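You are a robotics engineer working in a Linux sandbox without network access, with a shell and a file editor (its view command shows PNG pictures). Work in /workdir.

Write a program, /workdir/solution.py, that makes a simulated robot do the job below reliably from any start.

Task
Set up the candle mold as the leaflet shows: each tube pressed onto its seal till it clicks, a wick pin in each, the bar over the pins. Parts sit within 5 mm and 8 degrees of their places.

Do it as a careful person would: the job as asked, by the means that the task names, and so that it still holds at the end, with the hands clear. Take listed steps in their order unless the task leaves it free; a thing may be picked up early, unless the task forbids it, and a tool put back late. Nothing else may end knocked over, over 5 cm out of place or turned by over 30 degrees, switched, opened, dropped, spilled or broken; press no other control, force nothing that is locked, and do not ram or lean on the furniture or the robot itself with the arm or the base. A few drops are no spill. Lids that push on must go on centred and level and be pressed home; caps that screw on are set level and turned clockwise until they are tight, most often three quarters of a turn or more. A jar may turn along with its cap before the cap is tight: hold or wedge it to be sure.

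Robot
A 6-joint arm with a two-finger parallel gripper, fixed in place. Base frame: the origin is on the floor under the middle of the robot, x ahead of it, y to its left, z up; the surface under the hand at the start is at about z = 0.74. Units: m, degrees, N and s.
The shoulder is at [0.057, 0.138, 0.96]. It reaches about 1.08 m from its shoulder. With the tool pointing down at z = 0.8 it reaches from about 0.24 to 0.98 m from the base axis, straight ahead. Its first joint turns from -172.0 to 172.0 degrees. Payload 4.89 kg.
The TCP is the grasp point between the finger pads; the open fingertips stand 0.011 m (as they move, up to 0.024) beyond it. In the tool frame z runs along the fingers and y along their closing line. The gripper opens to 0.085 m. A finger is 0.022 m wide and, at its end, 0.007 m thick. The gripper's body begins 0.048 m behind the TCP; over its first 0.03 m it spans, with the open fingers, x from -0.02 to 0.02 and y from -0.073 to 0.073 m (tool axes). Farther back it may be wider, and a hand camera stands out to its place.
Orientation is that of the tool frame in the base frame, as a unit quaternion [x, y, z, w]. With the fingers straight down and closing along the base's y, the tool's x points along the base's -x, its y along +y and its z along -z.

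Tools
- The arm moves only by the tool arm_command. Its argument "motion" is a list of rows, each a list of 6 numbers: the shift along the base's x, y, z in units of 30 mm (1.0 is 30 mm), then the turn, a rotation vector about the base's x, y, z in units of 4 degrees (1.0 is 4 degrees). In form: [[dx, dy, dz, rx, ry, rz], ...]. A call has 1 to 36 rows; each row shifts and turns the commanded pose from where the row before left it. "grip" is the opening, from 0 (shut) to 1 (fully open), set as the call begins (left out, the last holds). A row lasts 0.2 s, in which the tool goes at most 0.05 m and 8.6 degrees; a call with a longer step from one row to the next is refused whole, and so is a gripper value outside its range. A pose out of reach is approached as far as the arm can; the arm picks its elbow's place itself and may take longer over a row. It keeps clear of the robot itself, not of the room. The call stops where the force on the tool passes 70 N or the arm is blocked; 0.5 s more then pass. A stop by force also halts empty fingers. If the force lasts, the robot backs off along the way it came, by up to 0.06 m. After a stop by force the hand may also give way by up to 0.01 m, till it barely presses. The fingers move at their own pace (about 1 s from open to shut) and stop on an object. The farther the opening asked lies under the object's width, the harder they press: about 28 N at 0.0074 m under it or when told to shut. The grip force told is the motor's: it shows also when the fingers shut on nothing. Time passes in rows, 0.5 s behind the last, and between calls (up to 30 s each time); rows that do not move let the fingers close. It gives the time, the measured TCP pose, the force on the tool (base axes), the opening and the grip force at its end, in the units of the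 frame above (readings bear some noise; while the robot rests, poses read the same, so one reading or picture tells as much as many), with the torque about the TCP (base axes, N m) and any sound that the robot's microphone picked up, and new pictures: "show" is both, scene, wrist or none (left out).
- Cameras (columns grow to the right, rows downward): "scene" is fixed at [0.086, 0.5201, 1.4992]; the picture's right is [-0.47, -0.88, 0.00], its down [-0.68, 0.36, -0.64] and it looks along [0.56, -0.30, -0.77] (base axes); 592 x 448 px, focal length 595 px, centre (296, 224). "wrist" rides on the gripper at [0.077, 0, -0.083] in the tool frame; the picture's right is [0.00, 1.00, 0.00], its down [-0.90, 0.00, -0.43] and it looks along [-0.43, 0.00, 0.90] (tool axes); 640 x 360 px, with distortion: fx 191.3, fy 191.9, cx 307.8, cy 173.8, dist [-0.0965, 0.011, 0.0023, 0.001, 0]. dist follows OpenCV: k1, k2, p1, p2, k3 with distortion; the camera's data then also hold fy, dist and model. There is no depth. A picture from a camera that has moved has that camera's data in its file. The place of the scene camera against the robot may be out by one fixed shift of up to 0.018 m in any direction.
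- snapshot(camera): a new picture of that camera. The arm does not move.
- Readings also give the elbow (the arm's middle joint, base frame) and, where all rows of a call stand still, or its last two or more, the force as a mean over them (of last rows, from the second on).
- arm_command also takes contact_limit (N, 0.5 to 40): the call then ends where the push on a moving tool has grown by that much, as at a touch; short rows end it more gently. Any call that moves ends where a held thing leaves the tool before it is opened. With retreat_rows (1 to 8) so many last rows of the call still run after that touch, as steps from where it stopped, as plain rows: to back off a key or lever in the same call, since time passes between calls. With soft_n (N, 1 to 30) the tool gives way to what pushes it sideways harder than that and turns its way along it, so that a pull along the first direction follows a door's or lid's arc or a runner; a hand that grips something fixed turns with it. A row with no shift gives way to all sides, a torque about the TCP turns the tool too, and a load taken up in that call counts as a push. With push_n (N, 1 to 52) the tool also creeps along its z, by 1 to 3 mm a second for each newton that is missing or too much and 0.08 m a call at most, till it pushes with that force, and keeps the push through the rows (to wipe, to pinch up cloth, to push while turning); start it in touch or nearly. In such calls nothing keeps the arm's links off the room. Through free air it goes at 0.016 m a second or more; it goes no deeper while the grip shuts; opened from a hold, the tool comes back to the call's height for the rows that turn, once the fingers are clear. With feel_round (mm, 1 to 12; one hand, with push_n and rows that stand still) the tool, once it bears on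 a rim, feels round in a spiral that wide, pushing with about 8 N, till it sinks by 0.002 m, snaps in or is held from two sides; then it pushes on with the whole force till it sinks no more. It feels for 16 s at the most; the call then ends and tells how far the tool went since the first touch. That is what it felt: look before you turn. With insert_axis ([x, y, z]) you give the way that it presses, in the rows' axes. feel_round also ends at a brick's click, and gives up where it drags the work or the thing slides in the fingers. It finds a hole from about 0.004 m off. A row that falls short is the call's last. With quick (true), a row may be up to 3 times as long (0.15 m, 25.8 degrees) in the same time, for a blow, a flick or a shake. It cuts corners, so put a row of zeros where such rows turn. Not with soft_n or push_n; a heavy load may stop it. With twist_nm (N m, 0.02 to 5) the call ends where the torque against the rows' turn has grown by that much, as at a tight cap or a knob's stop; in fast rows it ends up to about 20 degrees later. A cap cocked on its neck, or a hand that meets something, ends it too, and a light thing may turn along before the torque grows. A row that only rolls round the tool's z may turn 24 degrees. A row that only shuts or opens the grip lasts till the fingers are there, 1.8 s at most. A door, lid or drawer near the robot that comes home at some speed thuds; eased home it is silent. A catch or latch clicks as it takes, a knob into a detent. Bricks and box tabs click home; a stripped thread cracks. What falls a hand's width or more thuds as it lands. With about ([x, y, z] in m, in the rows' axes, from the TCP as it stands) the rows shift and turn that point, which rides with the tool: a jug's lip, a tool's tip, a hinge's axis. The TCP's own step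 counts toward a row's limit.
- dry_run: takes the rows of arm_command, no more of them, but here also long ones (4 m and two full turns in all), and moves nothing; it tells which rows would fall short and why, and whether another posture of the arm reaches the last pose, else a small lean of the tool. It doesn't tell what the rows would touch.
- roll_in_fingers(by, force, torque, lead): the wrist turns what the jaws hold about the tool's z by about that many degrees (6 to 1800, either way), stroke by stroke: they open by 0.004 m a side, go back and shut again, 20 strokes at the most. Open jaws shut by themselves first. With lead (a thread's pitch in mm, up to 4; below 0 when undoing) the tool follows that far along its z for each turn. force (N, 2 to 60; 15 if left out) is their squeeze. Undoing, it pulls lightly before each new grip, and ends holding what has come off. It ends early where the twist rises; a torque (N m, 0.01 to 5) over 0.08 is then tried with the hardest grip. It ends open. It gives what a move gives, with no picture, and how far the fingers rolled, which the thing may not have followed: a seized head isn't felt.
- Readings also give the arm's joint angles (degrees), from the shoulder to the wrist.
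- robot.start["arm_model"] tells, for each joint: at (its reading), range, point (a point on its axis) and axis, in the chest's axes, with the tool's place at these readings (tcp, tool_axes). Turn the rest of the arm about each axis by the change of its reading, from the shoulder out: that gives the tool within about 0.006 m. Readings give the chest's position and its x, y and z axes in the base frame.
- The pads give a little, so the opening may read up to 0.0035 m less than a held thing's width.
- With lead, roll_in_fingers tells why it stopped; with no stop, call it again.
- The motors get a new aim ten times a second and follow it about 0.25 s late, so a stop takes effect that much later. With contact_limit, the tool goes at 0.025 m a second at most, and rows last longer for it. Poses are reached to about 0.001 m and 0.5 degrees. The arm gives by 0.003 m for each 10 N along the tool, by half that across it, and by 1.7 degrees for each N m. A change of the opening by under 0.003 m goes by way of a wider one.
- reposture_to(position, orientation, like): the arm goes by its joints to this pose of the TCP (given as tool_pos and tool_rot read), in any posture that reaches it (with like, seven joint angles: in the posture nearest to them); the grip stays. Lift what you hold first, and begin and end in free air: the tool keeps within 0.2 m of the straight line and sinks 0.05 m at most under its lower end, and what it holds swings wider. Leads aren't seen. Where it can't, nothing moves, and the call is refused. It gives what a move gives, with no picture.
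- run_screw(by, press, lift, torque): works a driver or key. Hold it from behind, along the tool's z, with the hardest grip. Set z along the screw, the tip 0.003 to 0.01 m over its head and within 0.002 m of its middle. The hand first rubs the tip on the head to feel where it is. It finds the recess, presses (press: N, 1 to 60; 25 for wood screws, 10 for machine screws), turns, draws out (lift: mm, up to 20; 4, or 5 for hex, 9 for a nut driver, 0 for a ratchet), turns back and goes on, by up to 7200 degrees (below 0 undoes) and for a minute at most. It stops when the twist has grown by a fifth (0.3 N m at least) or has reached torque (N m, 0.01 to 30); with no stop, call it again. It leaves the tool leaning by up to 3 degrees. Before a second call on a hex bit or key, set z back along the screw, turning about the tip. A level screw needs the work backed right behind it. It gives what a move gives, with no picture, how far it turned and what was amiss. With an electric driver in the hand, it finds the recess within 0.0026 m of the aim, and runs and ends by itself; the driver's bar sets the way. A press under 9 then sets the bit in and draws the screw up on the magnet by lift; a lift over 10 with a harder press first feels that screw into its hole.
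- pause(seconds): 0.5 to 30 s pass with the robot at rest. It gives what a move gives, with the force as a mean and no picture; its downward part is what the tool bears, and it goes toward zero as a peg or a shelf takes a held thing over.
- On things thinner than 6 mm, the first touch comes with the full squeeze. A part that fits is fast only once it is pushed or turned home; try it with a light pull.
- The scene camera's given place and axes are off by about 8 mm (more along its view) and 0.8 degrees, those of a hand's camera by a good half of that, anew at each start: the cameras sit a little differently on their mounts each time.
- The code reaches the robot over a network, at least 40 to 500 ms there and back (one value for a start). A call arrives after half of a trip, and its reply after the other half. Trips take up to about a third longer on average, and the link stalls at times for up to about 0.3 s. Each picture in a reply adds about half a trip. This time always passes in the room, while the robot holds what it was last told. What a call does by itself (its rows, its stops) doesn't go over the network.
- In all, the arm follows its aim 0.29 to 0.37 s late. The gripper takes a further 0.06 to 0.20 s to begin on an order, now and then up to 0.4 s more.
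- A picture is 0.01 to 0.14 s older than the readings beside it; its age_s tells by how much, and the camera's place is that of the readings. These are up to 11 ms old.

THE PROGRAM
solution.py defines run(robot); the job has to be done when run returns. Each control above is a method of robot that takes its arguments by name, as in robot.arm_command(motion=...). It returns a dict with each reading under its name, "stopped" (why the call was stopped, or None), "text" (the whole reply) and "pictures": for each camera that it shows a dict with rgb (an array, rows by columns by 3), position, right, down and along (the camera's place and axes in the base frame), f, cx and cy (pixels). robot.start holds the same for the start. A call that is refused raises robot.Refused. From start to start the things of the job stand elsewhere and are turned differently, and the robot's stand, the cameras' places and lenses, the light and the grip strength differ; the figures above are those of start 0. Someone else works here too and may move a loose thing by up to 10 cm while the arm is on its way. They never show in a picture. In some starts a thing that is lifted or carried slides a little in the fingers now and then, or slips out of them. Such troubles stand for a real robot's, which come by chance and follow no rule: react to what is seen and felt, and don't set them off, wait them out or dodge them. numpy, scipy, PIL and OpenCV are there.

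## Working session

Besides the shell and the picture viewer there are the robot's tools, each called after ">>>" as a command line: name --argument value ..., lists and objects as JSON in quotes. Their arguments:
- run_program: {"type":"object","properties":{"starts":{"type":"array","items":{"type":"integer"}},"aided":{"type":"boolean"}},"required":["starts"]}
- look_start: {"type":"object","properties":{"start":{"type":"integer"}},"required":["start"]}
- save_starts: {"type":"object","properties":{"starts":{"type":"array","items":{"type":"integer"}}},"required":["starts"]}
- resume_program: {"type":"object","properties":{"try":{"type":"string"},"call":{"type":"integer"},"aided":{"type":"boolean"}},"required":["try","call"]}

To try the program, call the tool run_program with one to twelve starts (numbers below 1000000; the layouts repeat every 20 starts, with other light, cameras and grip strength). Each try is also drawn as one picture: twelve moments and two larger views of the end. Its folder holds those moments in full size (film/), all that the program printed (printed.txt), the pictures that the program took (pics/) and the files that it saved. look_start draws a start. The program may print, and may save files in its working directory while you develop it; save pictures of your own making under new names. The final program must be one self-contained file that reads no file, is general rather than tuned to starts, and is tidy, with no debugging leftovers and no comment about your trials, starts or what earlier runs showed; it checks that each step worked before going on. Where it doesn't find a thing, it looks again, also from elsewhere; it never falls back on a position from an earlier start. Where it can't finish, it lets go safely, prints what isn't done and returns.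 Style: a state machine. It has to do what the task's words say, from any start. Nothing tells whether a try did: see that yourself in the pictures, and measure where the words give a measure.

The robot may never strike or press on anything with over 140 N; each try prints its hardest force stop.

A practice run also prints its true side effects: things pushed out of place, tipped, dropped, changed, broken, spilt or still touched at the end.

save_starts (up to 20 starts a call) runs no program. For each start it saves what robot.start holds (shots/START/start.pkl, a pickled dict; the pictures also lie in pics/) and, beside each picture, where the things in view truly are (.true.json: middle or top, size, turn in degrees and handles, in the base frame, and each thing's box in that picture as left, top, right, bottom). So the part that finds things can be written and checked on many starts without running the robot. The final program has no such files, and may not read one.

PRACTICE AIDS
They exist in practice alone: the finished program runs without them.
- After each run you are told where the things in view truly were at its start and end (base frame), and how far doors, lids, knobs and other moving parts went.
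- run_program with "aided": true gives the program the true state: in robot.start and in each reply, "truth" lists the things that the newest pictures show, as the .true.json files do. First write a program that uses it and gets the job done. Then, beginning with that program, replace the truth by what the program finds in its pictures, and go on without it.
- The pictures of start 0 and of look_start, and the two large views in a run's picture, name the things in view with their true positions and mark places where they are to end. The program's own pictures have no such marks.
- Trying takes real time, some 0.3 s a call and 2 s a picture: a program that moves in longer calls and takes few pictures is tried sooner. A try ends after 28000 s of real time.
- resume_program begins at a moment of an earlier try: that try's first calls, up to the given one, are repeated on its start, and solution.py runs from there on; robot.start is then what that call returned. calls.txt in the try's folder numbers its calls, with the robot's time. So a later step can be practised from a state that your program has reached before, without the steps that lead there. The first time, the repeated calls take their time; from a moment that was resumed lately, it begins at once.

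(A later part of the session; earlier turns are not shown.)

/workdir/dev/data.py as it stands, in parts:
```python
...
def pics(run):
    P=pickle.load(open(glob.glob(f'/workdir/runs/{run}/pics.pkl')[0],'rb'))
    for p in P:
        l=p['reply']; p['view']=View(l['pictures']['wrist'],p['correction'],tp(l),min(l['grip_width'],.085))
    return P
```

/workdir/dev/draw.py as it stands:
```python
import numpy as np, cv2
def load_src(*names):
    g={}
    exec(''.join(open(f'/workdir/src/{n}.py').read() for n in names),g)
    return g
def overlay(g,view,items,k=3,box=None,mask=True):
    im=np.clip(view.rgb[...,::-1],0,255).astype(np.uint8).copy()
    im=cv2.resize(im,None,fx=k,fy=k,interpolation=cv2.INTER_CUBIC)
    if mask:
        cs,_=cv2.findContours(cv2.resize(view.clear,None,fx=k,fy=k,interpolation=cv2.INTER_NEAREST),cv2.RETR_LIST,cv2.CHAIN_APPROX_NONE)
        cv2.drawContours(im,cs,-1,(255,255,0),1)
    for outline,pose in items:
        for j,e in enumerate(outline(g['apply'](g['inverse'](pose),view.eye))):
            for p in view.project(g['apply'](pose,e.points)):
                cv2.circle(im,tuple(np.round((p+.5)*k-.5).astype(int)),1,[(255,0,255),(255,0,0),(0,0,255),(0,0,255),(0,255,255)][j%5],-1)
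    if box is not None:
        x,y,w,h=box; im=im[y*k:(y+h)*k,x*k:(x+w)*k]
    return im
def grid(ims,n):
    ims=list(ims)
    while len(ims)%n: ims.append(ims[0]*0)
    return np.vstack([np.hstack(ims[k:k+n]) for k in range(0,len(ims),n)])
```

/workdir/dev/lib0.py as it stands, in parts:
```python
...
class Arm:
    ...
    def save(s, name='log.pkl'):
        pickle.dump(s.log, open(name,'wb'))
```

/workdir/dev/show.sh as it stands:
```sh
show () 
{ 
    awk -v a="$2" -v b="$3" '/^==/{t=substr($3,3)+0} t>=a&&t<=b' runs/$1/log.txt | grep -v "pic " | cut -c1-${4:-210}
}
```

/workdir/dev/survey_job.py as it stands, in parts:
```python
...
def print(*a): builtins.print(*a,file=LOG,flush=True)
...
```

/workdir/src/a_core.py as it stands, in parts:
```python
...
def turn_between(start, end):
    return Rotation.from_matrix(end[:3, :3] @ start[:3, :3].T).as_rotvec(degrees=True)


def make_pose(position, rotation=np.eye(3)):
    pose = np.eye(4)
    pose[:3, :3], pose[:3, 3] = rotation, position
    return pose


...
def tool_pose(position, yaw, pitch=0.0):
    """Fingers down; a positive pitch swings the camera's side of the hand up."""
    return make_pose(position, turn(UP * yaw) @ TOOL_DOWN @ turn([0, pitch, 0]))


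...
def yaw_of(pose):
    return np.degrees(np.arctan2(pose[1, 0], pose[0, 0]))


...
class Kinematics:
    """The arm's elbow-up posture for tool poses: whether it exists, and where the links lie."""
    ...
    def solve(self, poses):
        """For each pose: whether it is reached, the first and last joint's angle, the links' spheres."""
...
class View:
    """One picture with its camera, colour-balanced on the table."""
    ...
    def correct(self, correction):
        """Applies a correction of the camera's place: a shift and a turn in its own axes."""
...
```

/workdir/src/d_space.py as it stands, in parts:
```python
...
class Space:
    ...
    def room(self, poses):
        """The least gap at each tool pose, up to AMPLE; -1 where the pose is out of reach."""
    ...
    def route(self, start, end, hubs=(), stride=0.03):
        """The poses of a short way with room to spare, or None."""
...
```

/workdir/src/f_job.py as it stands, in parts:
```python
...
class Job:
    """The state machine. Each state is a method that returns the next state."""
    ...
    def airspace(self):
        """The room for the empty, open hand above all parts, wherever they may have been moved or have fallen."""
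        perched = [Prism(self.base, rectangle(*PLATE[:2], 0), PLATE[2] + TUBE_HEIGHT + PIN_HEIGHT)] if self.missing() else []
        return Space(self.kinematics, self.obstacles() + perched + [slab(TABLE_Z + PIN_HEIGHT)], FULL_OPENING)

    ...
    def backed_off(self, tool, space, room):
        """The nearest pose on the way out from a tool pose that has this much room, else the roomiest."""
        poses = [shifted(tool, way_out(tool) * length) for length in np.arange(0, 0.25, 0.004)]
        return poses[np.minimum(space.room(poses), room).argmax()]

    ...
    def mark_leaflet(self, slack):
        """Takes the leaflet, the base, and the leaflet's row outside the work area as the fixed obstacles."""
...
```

```bash
cd /workdir; cat dev/data.py | head -50; cat > dev/t_refuse.py <<'E'
import sys, pickle, numpy as np
sys.path.insert(0,'dev')
src=''.join(open('src/'+f).read() for f in 'a_core.py b_fit.py c_find.py c_fallen.py d_space.py e_arm.py f_job.py'.split())
exec(src)
P=pickle.load(open('runs/015_start14/pics.pkl','rb'))
st=pickle.load(open('shots/14/start.pkl','rb'))
class R: start=st
j=Job(R)
def view(p):
    r=p['reply']; return View(r['pictures']['wrist'],p['correction'],make_pose(r['tool_pos'],Rotation.from_quat(r['tool_rot']).as_matrix()),min(r['grip_width'],.085))
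j.views=[view(p) for p in P[:9]]
for v in j.views: v.correct(P[20]['correction'])
j.base=P[20]['base']; j.mark_leaflet(.004)
p=[p for p in P if p['call']==91][0]; start=view(p).tool
for pitch in (36,-36):
  for yaw in (74.4, 74.4-180):
    tool=tool_pose([.6578,.8239,.8034],yaw,pitch)
    sp=j.airspace(); h=j.backed_off(tool,sp,.022); print(pitch,yaw,yaw_of(tool),h[:3,3],sp.room(h))
    if abs(yaw_of(tool)-74.4)>1: continue
    w=sp.route(start,h,j.hubs)
    if w: print(len(w), max(np.linalg.norm((a-b)[:3,3]) for a,b in zip([start]+w,w)), max(np.linalg.norm(turn_between(a,b)) for a,b in zip([start]+w,w)))
E
python dev/t_refuse.py
```

```text
import sys,pickle,json,time,glob; sys.path.insert(0,'/workdir/dev')
from draw import *
g=load_src('a_core','b_fit','c_find','c_fallen','d_space'); globals().update(g)
np.set_printoptions(suppress=True,linewidth=200,precision=2)
def tp(l): return make_pose(l['tool_pos'],Rotation.from_quat(l['tool_rot']).as_matrix())
def survey(i):
    d=pickle.load(open(glob.glob(f'/workdir/runs/00[678]_start{i}/survey.pkl')[0],'rb'))
    V=[View(l['pictures']['wrist'],d['correction'],tp(l),l['grip_width']) for t,l in d['log']]
    return d,V,json.load(open(f'/workdir/shots/{i}/pics/000_scene.true.json'))['things']
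def truth_of(kind,things):
    key=kind.name.replace(' tube',' mold tube')
    return [upright([*t['centre'][:2],.74],t['yaw']) for t in things if t['name']==key]
KINDS={k.name:k for k in TUBES+[PIN,WICK_BAR]}
def pics(run):
    P=pickle.load(open(glob.glob(f'/workdir/runs/{run}/pics.pkl')[0],'rb'))
    for p in P:
        l=p['reply']; p['view']=View(l['pictures']['wrist'],p['correction'],tp(l),min(l['grip_width'],.085))
    return P
36 74.4 -105.60000000000001 [0.6578 0.8239 0.8034] [-1.]
36 -105.6 74.40000000000002 [0.6578 0.8239 0.9674] [0.00642286]
-36 74.4 -105.60000000000001 [0.6578 0.8239 0.9674] [0.00642286]
-36 -105.6 74.40000000000002 [0.6578 0.8239 0.8034] [-1.]
```

```bash
cd /workdir; source dev/show.sh; show 015_start16 179 640 180 | grep -v "true \[" | grep -v "grip': 1.0"
```

```text
== recover t=179.1 cpu=22 the square tube on its seal
     #84 1 {'grip': 0.6823529411764705} [281.  704.2 879.5] err [-1.7  0.  -0.2] F [-0.1, 0.0, -0.2] g 0.0583  
     #85 4 {} [281.  703.6 903.2] err [-1.7 -0.6 -0.5] F [-0.1, 0.7, 0.8] g 0.0583  
== choose t=182.5 cpu=22 the square tube on its seal
== search t=182.5 cpu=22 the square tube on its seal
   notice -> [wick pin [300.2 571.5 739.2] y-0.0 t0.0, wick bar [174.8 471.9 739.2] y36.6 t0.0, wick pin [376.2 543.8 739.2] y-0.0 t0.0, wick pin [515.6 699.2 739.2] y-0.0 t0.0]
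== choose t=196.9 cpu=27 the square tube on its seal
== search t=196.9 cpu=27 the square tube on its seal
   notice -> [wick pin [300.4 571.5 739.2] y-0.0 t0.0, wick bar [175.1 471.5 739.2] y36.9 t0.0, wick pin [376.5 543.8 739.2] y-0.0 t0.0, wick pin [515.6 699.4 739.2] y-0.0 t0.0]
   fallen [288.9 756.4 760.8] y149.4 t90.8 seen [ 92. 100.] found [74. 71.] [60. 66.]
   fallen [288.6 756.2 762.3] y119.1 t92.3 seen [100. 100.] found [ 75. 100.] [60. 97.]
   notice_fallen -> True
== choose t=309.7 cpu=50 the square tube on its seal
   rests_for -> [square tube [294.8 380.5 739.2] y-0.0 t0.0, square tube [262.1 362.2 763.5] y119.1 t92.3]
   plan -> [4.6001, [315.1 770.8 771.1] y29.6 t157.6]
== approach t=309.7 cpu=51 the square tube on the table
   plan -> [4.6001, [315.1 770.8 771.1] y29.6 t157.6]
   plan -> [4.4473, [315.1 770.8 771.1] y29.6 t157.6]
== grip t=314.9 cpu=52 the square tube on the table
     #120 1 {'grip': 0.6823529411764705} [315.8 770.7 884.9] err [-0.5  1.9  1.8] F [-0.5, 0.9, -1.4] g 0.0582  
     #121 7 {} [316.3 772.5 820.6] err [0.7 2.6 1.5] F [-1.1, -0.5, 0.0] g 0.0582  
     #124 12 {'contact_limit': 5} [315.3 770.4 771.8] err [ 0.2 -0.4  0.7] F [0.6, 0.4, -0.8] g 0.0582  
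     #125 1 {'grip': 0.0} [315.4 770.4 772.1] err [ 0.3 -0.4  1. ] F [-0.7, 0.2, 0.3] g 0.0404  
     #126 5 {} [314.8 770.8 783.1] err [-0.3 -0.  -0. ] F [1.3, 0.2, -0.7] g 0.0404  
== put_down t=328.0 cpu=52 the square tube on the table
   rests_for -> [square tube [294.8 380.5 739.2] y-0.0 t0.0, square tube [262.1 362.2 763.5] y119.1 t92.3]
     #127 36 {} [284.3 375.9 804.2] err [-0.  -1.3  5.1] F [0.4, -0.7, -0.9] g 0.0404  stopped in row 36: the arm was blocked (forearm on something outside); the commanded pose is 
   bring_over -> False
     #128 2 {} [284.  375.6 804.9] err [-0.3 -1.6  5.8] F [-0.8, 0.0, -0.3] g 0.0404  stopped in row 2: the arm was blocked (forearm on something outside); the commanded pose is no
   bring_over -> False
     #129 27 {} [288.2 379.3 803.3] err [0.6 0.4 0.2] F [-0.7, -0.4, -0.2] g 0.0404  
   bring_over -> True
     #130 15 {'contact_limit': 2.5} [288.4 380.  776.3] err [ 0.8  1.1 37.1] F [0.0, -0.8, 1.9] g 0.0404  stopped in row 9: the force on the tool changed by as much as was asked; t
== release t=346.1 cpu=52 the square tube on the table
     #131 1 {'grip': 0.6870588235294116} [288.3 380.  776.3] err [-0.1  0.   0. ] F [-0.3, 0.4, 0.1] g 0.0583  
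     #132 12 {} [272.3 409.1 912. ] err [ 0.3  0.4 -0.3] F [-0.1, -1.1, -0.9] g 0.0583  
== choose t=350.7 cpu=53 the square tube on the table
== search t=350.7 cpu=53 the square tube on the table
   notice -> [wick pin [300.1 571.6 739.2] y-0.0 t0.0, wick bar [174.8 471.9 739.2] y36.6 t0.0, wick pin [376.1 543.8 739.2] y-0.0 t0.0, wick pin [515.4 699.3 739.2] y-0.0 t0.0]
== choose t=365.6 cpu=57 the square tube on the table
== search t=365.6 cpu=57 the square tube on the table
   notice -> [wick pin [300.7 571.9 739.2] y-0.0 t0.0, wick bar [175.4 471.1 739.2] y36.8 t0.0, wick pin [376.9 544.  739.2] y-0.0 t0.0, wick pin [516.  699.3 739.2] y-0.0 t0.0]
   fallen [264.6 361.2 761. ] y141.8 t90.9 seen [62. 67.] found [80. 83.] [68. 81.]
   fallen [411.6 849.4 776.4] y87.4 t90.4 seen [47. 23.] found [44. 18.] [37. 14.]
   fallen [264.9 360.7 761.2] y118.8 t90.9 seen [100. 100.] found [78. 87.] [65. 81.]
   notice_fallen -> True
== choose t=461.5 cpu=78 the square tube on the table
   rests_for -> [square tube [414.8 380.4 739.2] y-0.0 t0.0, square tube [382.  362.3 761.4] y118.8 t90.9]
   plan -> [1.3295, [321.8 392.  760.1] y-152.3 t113.1]
== approach t=461.5 cpu=78 the square tube on the table
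   plan -> [1.3295, [321.8 392.  760.1] y-152.3 t113.1]
   plan -> [1.0026, [321.8 392.  760.1] y-152.3 t113.1]
== grip t=472.2 cpu=78 the square tube on the table
     #166 1 {'grip': 0.6823529411764705} [325.1 393.1 885. ] err [3.8 0.1 0.9] F [0.4, 0.3, 0.5] g 0.0582  
     #167 7 {} [326.  392.9 812.8] err [4.4 0.5 0.7] F [-0.5, 0.6, 0.2] g 0.0582  
     #171 13 {'contact_limit': 5} [322.2 392.8 760.4] err [0.4 0.8 0.3] F [-0.8, 0.2, -0.2] g 0.0582  
     #174 1 {'grip': 0.0} [322.  391.9 760.4] err [ 0.2 -0.1  0.3] F [-0.4, 0.3, -0.9] g 0.0406  
     #175 5 {} [321.  391.3 772.3] err [-0.8 -0.7  0.2] F [-0.2, 0.4, -0.4] g 0.0406  
== put_down t=488.2 cpu=78 the square tube on the table
   rests_for -> [square tube [414.8 380.4 739.2] y-0.0 t0.0, square tube [382.  362.3 761.3] y118.9 t90.8]
     #176 24 {} [414.1 380.3 834.4] err [-0.6  0.2  0.2] F [-0.5, 0.1, -1.1] g 0.0406  
   bring_over -> True
     #177 22 {'contact_limit': 2.5} [414.6 380.  805.5] err [-0.1 -0.1 66.3] F [-0.4, -0.7, 1.2] g 0.0406  stopped in row 9: the force on the tool changed by as much as was asked; 
== release t=496.5 cpu=79 the square tube on the table
     #178 1 {'grip': 0.6894117647058823} [414.6 380.  805.5] err [0. 0. 0.] F [-0.5, 0.1, 0.9] g 0.0583  
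     #179 9 {} [414.9 379.9 905.5] err [-0.1  0.6  0. ] F [-0.3, -0.3, -0.4] g 0.0583  
== choose t=500.5 cpu=79 the square tube on the table
== search t=500.5 cpu=79 the square tube on the table
   notice -> [wick pin [300.2 571.6 739.2] y-0.0 t0.0, wick bar [174.8 471.9 739.2] y36.6 t0.0, wick pin [376.2 543.8 739.2] y-0.0 t0.0, wick pin [515.6 699.4 739.2] y-0.0 t0.0]
== choose t=513.7 cpu=83 the square tube on the table
== search t=513.7 cpu=83 the square tube on the table
   notice -> [wick pin [300.3 572.1 739.2] y-0.0 t0.0, wick bar [175.2 471.3 739.2] y36.8 t0.0, wick pin [376.6 544.2 739.2] y-0.0 t0.0, wick pin [516.  699.8 739.2] y-0.0 t0.0, sq
== choose t=553.0 cpu=89 the square tube on the table
   plan -> [0.0985, [413.7 380.6 804.2] y-59.3 t180.0]
== approach t=553.0 cpu=89 the square tube on its seal
   plan -> [0.0985, [413.7 380.6 804.2] y-59.3 t180.0]
   notice -> [wick pin [299.9 572.9 739.2] y-0.0 t0.0, wick pin [376.6 544.6 739.2] y-0.0 t0.0, square tube [413.8 380.7 739.2] y30.4 t0.0]
   plan -> [0.0717, [413.8 380.7 804.2] y-59.6 t180.0]
== grip t=562.1 cpu=91 the square tube on its seal
     #200 1 {'grip': 0.6823529411764705} [414.3 382.3 878.1] err [ 0.6  1.7 -2.1] F [-0.4, -0.4, -0.2] g 0.0581  
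     #201 5 {} [414.6 383.6 842.2] err [ 0.8  2.9 -2. ] F [0.0, -0.4, -0.2] g 0.0581  
   fit [413.7 380.6 739.2] y30.3 t0.0 seen [100. 100. 100.] found [100. 100. 100.]
     #205 11 {'contact_limit': 5} [414.  379.4 803.3] err [ 0.3 -1.2 -0.9] F [0.4, 0.2, 0.1] g 0.0581  
   fit [413.7 381.  739.2] y30.5 t0.0 seen [100.  98. 100.] found [100.  95. 100.]
     #207 1 {'contact_limit': 5} [414.3 380.5 803.4] err [ 0.6 -0.5 -0.8] F [1.3, -0.1, -0.3] g 0.0581  
     #209 1 {'grip': 0.0} [413.7 380.4 804.1] err [ 0.  -0.6 -0.1] F [-0.2, 0.0, 0.0] g 0.0408  
   fit [413.7 380.6 739.2] y30.5 t0.0 seen [ 61.  57. 100.] found [100.  96. 100.]
     #211 5 {} [413.6 380.3 816.2] err [-0.1 -0.7  0. ] F [0.1, -0.1, -1.2] g 0.0408  
== carry t=581.2 cpu=91 the square tube on its seal
   held [-0.2  0.  27.4] -> (array([-0.1, -0.3, 27.2]), array([-0. , -0. ,  0.1]))  [ 64.  55. 100.] found [100. 100. 100.]
     #214 46 {} [254.9 679.9 854.8] err [-0.2 -0.3  0.9] F [-0.2, 0.5, -0.8] g 0.0408  
   bring_over -> True
== seat t=593.2 cpu=92 the square tube on its seal
   held [-0.1 -0.3 27.2] -> (array([ 0.3, -0.1, 26.9]), array([ 0. , -0.1, -0.1]))  [ 61.  55. 100.] found [100. 100. 100.]
     #216 5 {'contact_limit': 5} [254.3 680.8 839.9] err [-0.4  0.5  0.4] F [-0.1, 0.4, -1.5] g 0.0408  
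   held [ 0.3 -0.1 26.9] -> (array([ 0.6, -0.2, 27.1]), array([ 0. ,  0.1, -0. ]))  [ 61.  55. 100.] found [100. 100. 100.]
     #220 5 {'contact_limit': 5} [254.1 680.3 828.2] err [-0.3  0.1 -0.6] F [-0.4, -0.4, 0.1] g 0.0408  
     #221 7 {'contact_limit': 12} [254.6 679.7 816.4] err [ 0.2 -0.5 12.1] F [0.8, -0.4, 0.7] g 0.0408 snap stopped in row 7: the force on the tool changed by as much as was asked;
== release t=602.7 cpu=92 the square tube on its seal
     #222 1 {'grip': 0.691764705882353} [253.5 680.3 816.5] err [-1.1  0.6  0.1] F [0.7, 0.3, 0.4] g 0.0592  
     #223 8 {} [254.6 679.7 903.9] err [ 0.   0.2 -0.5] F [-0.3, 0.3, 1.8] g 0.0592  
   in place [254.6 680.4 751.2] y-0.4 t0.0 seen [100. 100. 100.] found [100. 100. 100.] [-0.4 -0.1]
   is_in_place -> True
== choose t=607.5 cpu=92 the square tube on its seal
   plan -> [0.0289, [299.9 572.9 838.2] y-15.0 t180.0]
   plan -> [0.0157, [376.6 544.6 838.2] y-15.0 t180.0]
   plan -> [0.0153, [516.  699.8 838.2] y-15.0 t180.0]
== approach t=607.5 cpu=92 a wick pin in the round tube
   plan -> [0.0153, [516.  699.8 838.2] y-15.0 t180.0]
   notice -> [wick pin [376.2 543.6 739.2] y-0.0 t0.0, wick pin [515.9 699.8 739.2] y-0.0 t0.0]
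   plan -> [0.0154, [515.9 699.8 838.2] y-15.0 t180.0]
== grip t=612.1 cpu=94 a wick pin in the round tube
     #227 1 {'grip': 0.2588235294117647} [514.6 700.2 878.2] err [-1.4  0.4  0. ] F [0.0, -0.5, -0.2] g 0.0223  
   fit [515.4 699.6 739.2] y-0.0 t0.0 seen [100. 100.] found [100.  94.]
     #231 11 {'contact_limit': 5} [514.6 700.2 838.1] err [-0.8  0.6 -0.1] F [0.0, -0.5, -0.3] g 0.0223  
   fit [515.6 699.7 739.2] y-0.0 t0.0 seen [100. 100.] found [100. 100.]
     #234 1 {'grip': 0.0} [516.  699.8 838. ] err [ 0.4  0.1 -0.2] F [-0.6, 0.1, -0.3] g 0.004  
   fit [515.5 700.  739.2] y-0.0 t0.0 seen [100. 100.] found [100. 100.]
     #236 5 {} [516.1 699.8 850.6] err [0.5 0.1 0.4] F [0.1, -0.8, 0.4] g 0.004  
== carry t=628.2 cpu=94 a wick pin in the round tube
   held [-0.6 -0.5 46.8] -> (array([-0.4, -0.4, 47.3]), array([-0.2,  0.1,  0. ]))  [100. 100.] found [100. 100.]
     #238 26 {} [177.2 663.5 967.9] err [ 0.3 -0.2  0.9] F [0.1, 0.1, -0.3] g 0.004  
     #239 1 {'grip': 0.18823529411764706} [177.8 662.6 968.9] err [1.2 0.2 1. ] F [0.5, -0.5, 0.4] g 0.0162  
     #240 3 {} [177.8 662.6 968.9] err [1.2 0.2 1. ] F [0.2, -0.1, 0.3] g 0.0162  
     #241 1 {'grip': 0.0} [177.8 662.6 968.9] err [1.2 0.2 1. ] F [-0.2, 0.4, -0.3] g 0.0  
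   DROP a wick pin in the round tube [ -3.8 -18.   12.5]
   bring_over -> False
== recover t=639.8 cpu=95 a wick pin in the round tube
     #242 1 {'grip': 0.2588235294117647} [177.8 662.6 968.9] err [1.2 0.2 1. ] F [-0.4, -1.0, 0.1] g 0.022  
```

View /workdir/runs/015_start16/film.png

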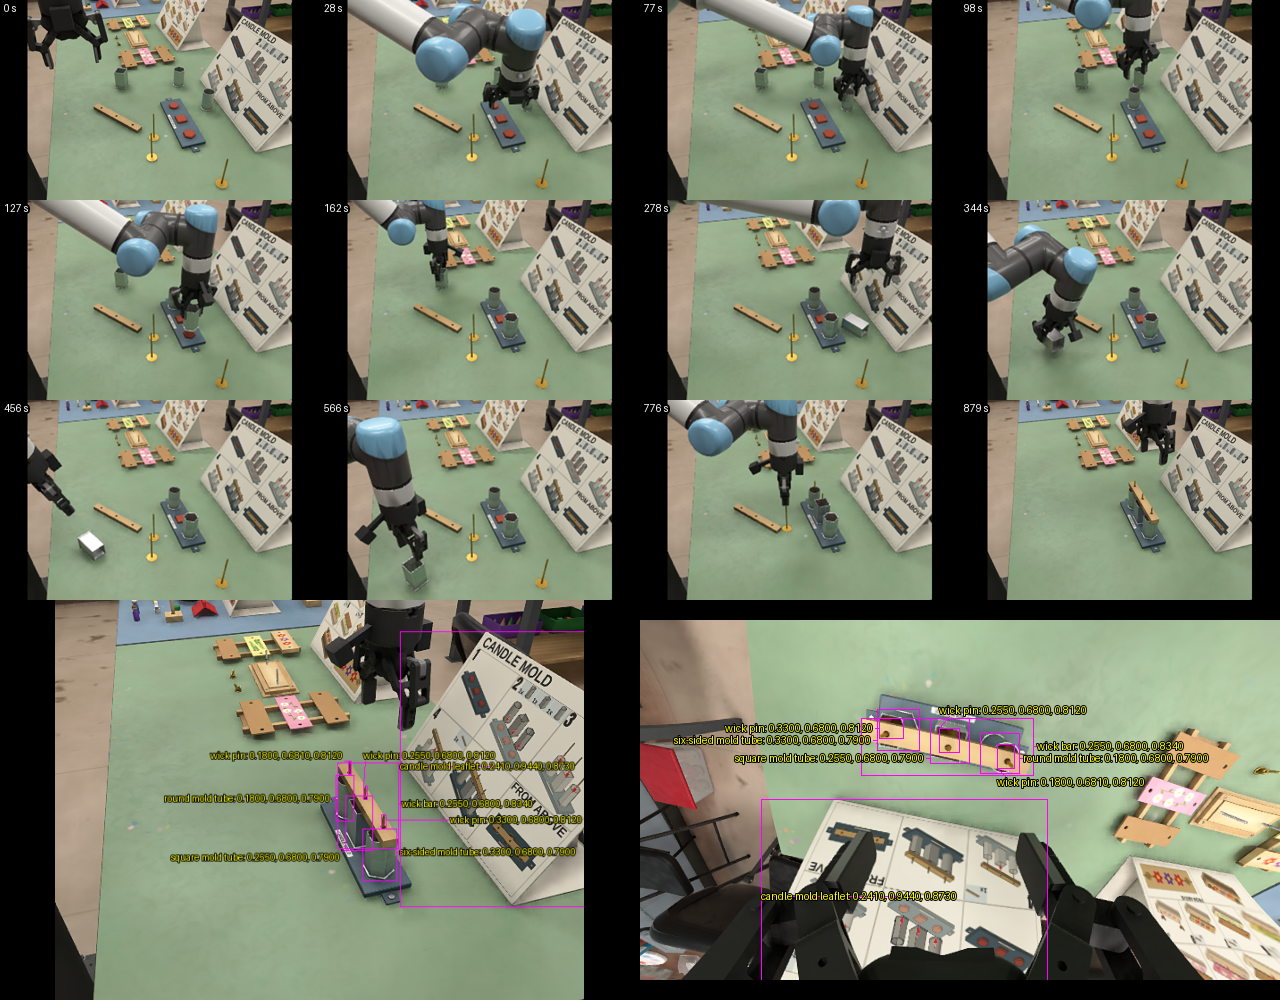

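```bash
cd /workdir; cp solution.py /tmp/sol_fault.py; cat > solution.py <<'E'
import numpy as np
def run(robot):
    s = robot.start
    for k, v in s.items():
        if k not in ("pictures", "truth", "text", "scene", "wrist"): print(k, v)
    robot.snapshot(camera="scene"); robot.snapshot(camera="wrist")
E
cat shots/16/pics/000_scene.json
```

```text
{"position": [0.8504, 0.4242, 1.3441], "right": [0.2755, 0.9613, 0.0], "down": [0.5704, -0.1635, -0.8049], "along": [-0.7738, 0.2217, -0.5934], "f": 562.2, "cx": 296.0, "cy": 224.0, "age_s": 0.122}
```

>>> resume_program --try "015_start16" --call 127 --aided true

```text
start 16: the program ran to its end; ended at 334 s after 2 calls; force stops 0; side effects: none; picture: runs/016_start16/film.png
truly, at the start (base frame, m): wick pin middle [0.301, 0.571, 0.792], turned -1.0 degrees; wick pin middle [0.377, 0.543, 0.792], turned 160.0 degrees; wick pin middle [0.516, 0.699, 0.792], turned -44.0 degrees; wick bar middle [0.175, 0.471, 0.747], turned 37.0 degrees; round mold tube middle [0.209, 0.799, 0.777], turned 150.0 degrees; square mold tube middle [-0.023, 0.525, 0.777], turned -119.0 degrees; six-sided mold tube middle [0.034, 0.752, 0.777], turned 43.0 degrees
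truly, at the end (base frame, m): wick pin middle [0.301, 0.571, 0.792], turned -1.0 degrees; wick pin middle [0.377, 0.543, 0.792], turned 160.0 degrees; wick pin middle [0.516, 0.699, 0.792], turned -44.0 degrees; wick bar middle [0.175, 0.471, 0.747], turned 37.0 degrees; round mold tube middle [0.18, 0.68, 0.79], turned 150.0 degrees; square mold tube middle [0.291, 0.776, 0.761], turned -147.0 degrees; six-sided mold tube middle [0.33, 0.68, 0.79], turned -1.0 degrees
stopped None
clock 333.9
tool_pos [0.2847, 0.3753, 0.8293]
tool_rot [0.815, 0.105, 0.564, -0.074]
ft_force [0.3, 1.2, -0.2]
torque [0.0, 0.05, 0.03]
grip_width 0.0002
finger_force 27.3
joint angles [64.0, 55.0, 0.0, 141.3, 256.5, 135.1, -157.7]
elbow [0.2064, 0.3144, 1.2058]
joints allow a turn about the tool's z of [330.0, -10.0]
chest position [-0.0, -0.0, 0.9598]
chest axes [[1.0, 0.0, 0.0], [0.0, 1.0, 0.0], [0.0, 0.0, 1.0]]
arm_model {'at': [37.04, -2.59, 0.0, 102.15, 99.56, 89.99, 37.05], 'range': [[-170.0, 170.0], [-95.0, 112.0], [0.0, 0.0], [2.0, 164.0], [-66.0, 273.0], [-170.0, 170.0], [-175.0, 175.0]], 'point': [[0.06, 0.0, 0.0], [-0.0231, 0.1102, 0.0], [-0.0231, 0.1102, 0.0], [0.0405, -0.006, 0.4246], [0.349, 0.2269, 0.3595], [0.2725, 0.3283, 0.3595], [0.3523, 0.3885, 0.2595]], 'axis': [[0.0, 0.0, 1.0], [-0.6024, 0.7982, 0.0], [0.0, 0.0, 0.0], [-0.6024, 0.7982, 0.0], [0.6024, -0.7982, 0.0], [-0.7982, -0.6024, 0.0], [-0.0001, 0.0002, -1.0]], 'slides': [False, False, False, False, False, False, False], 'tcp': [0.3523, 0.3885, 0.1174], 'tool_axes': [[-1.0, 0.0002, 0.0001], [0.0002, 1.0, 0.0002], [-0.0001, 0.0002, -1.0]]}
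```

```bash
cd /workdir; cat > dev/t_k.py <<'E'
import sys; sys.path.insert(0,'dev')
from data import *
st=pickle.load(open('shots/16/start.pkl','rb'))
K=Kinematics(st)
np.set_printoptions(precision=3)
p=make_pose([.2847,.3753,.804],Rotation.from_quat([0.815, 0.105, 0.564, -0.074]).as_matrix())
r=K.solve(p); print(K.shoulder, r[:3]); print(r[3][0])
E
python dev/t_k.py; ls runs/016_start16/pics; python -c "
from PIL import Image
import glob
f=sorted(glob.glob('/workdir/runs/016_start16/pics/*.png'))
ims=[Image.open(x) for x in f[-2:]]
im=Image.new('RGB',(sum(i.width for i in ims),448))
x=0
for i in ims: im.paste(i,(x,0)); x+=i.width
im.save('/workdir/v/a.png')"
```

```text
[0.06 0.   0.96] (array([ True]), array([63.996]), array([-157.69]))
[[0.069 0.324 0.902 0.045]
 [0.062 0.309 0.873 0.045]
 [0.054 0.294 0.844 0.045]
 [0.047 0.279 0.814 0.045]
 [0.039 0.264 0.785 0.045]
 [0.044 0.273 0.803 0.043]
 [0.077 0.256 0.803 0.043]
 [0.111 0.24  0.803 0.043]
 [0.144 0.224 0.803 0.043]
 [0.178 0.207 0.803 0.043]
 [0.164 0.214 0.803 0.047]
 [0.171 0.227 0.844 0.047]
 [0.177 0.24  0.885 0.047]
 [0.183 0.253 0.926 0.047]
 [0.19  0.266 0.967 0.047]
 [0.196 0.279 1.008 0.047]
 [0.202 0.292 1.049 0.047]
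 [0.209 0.305 1.09  0.047]
 [0.215 0.318 1.131 0.047]
 [0.221 0.331 1.172 0.047]
 [0.097 0.391 1.172 0.062]
 [0.077 0.35  1.146 0.062]
 [0.057 0.309 1.119 0.062]
 [0.037 0.267 1.093 0.062]
 [0.017 0.226 1.066 0.062]]
160_scene.json
160_scene.png
161_wrist.json
161_wrist.png
```

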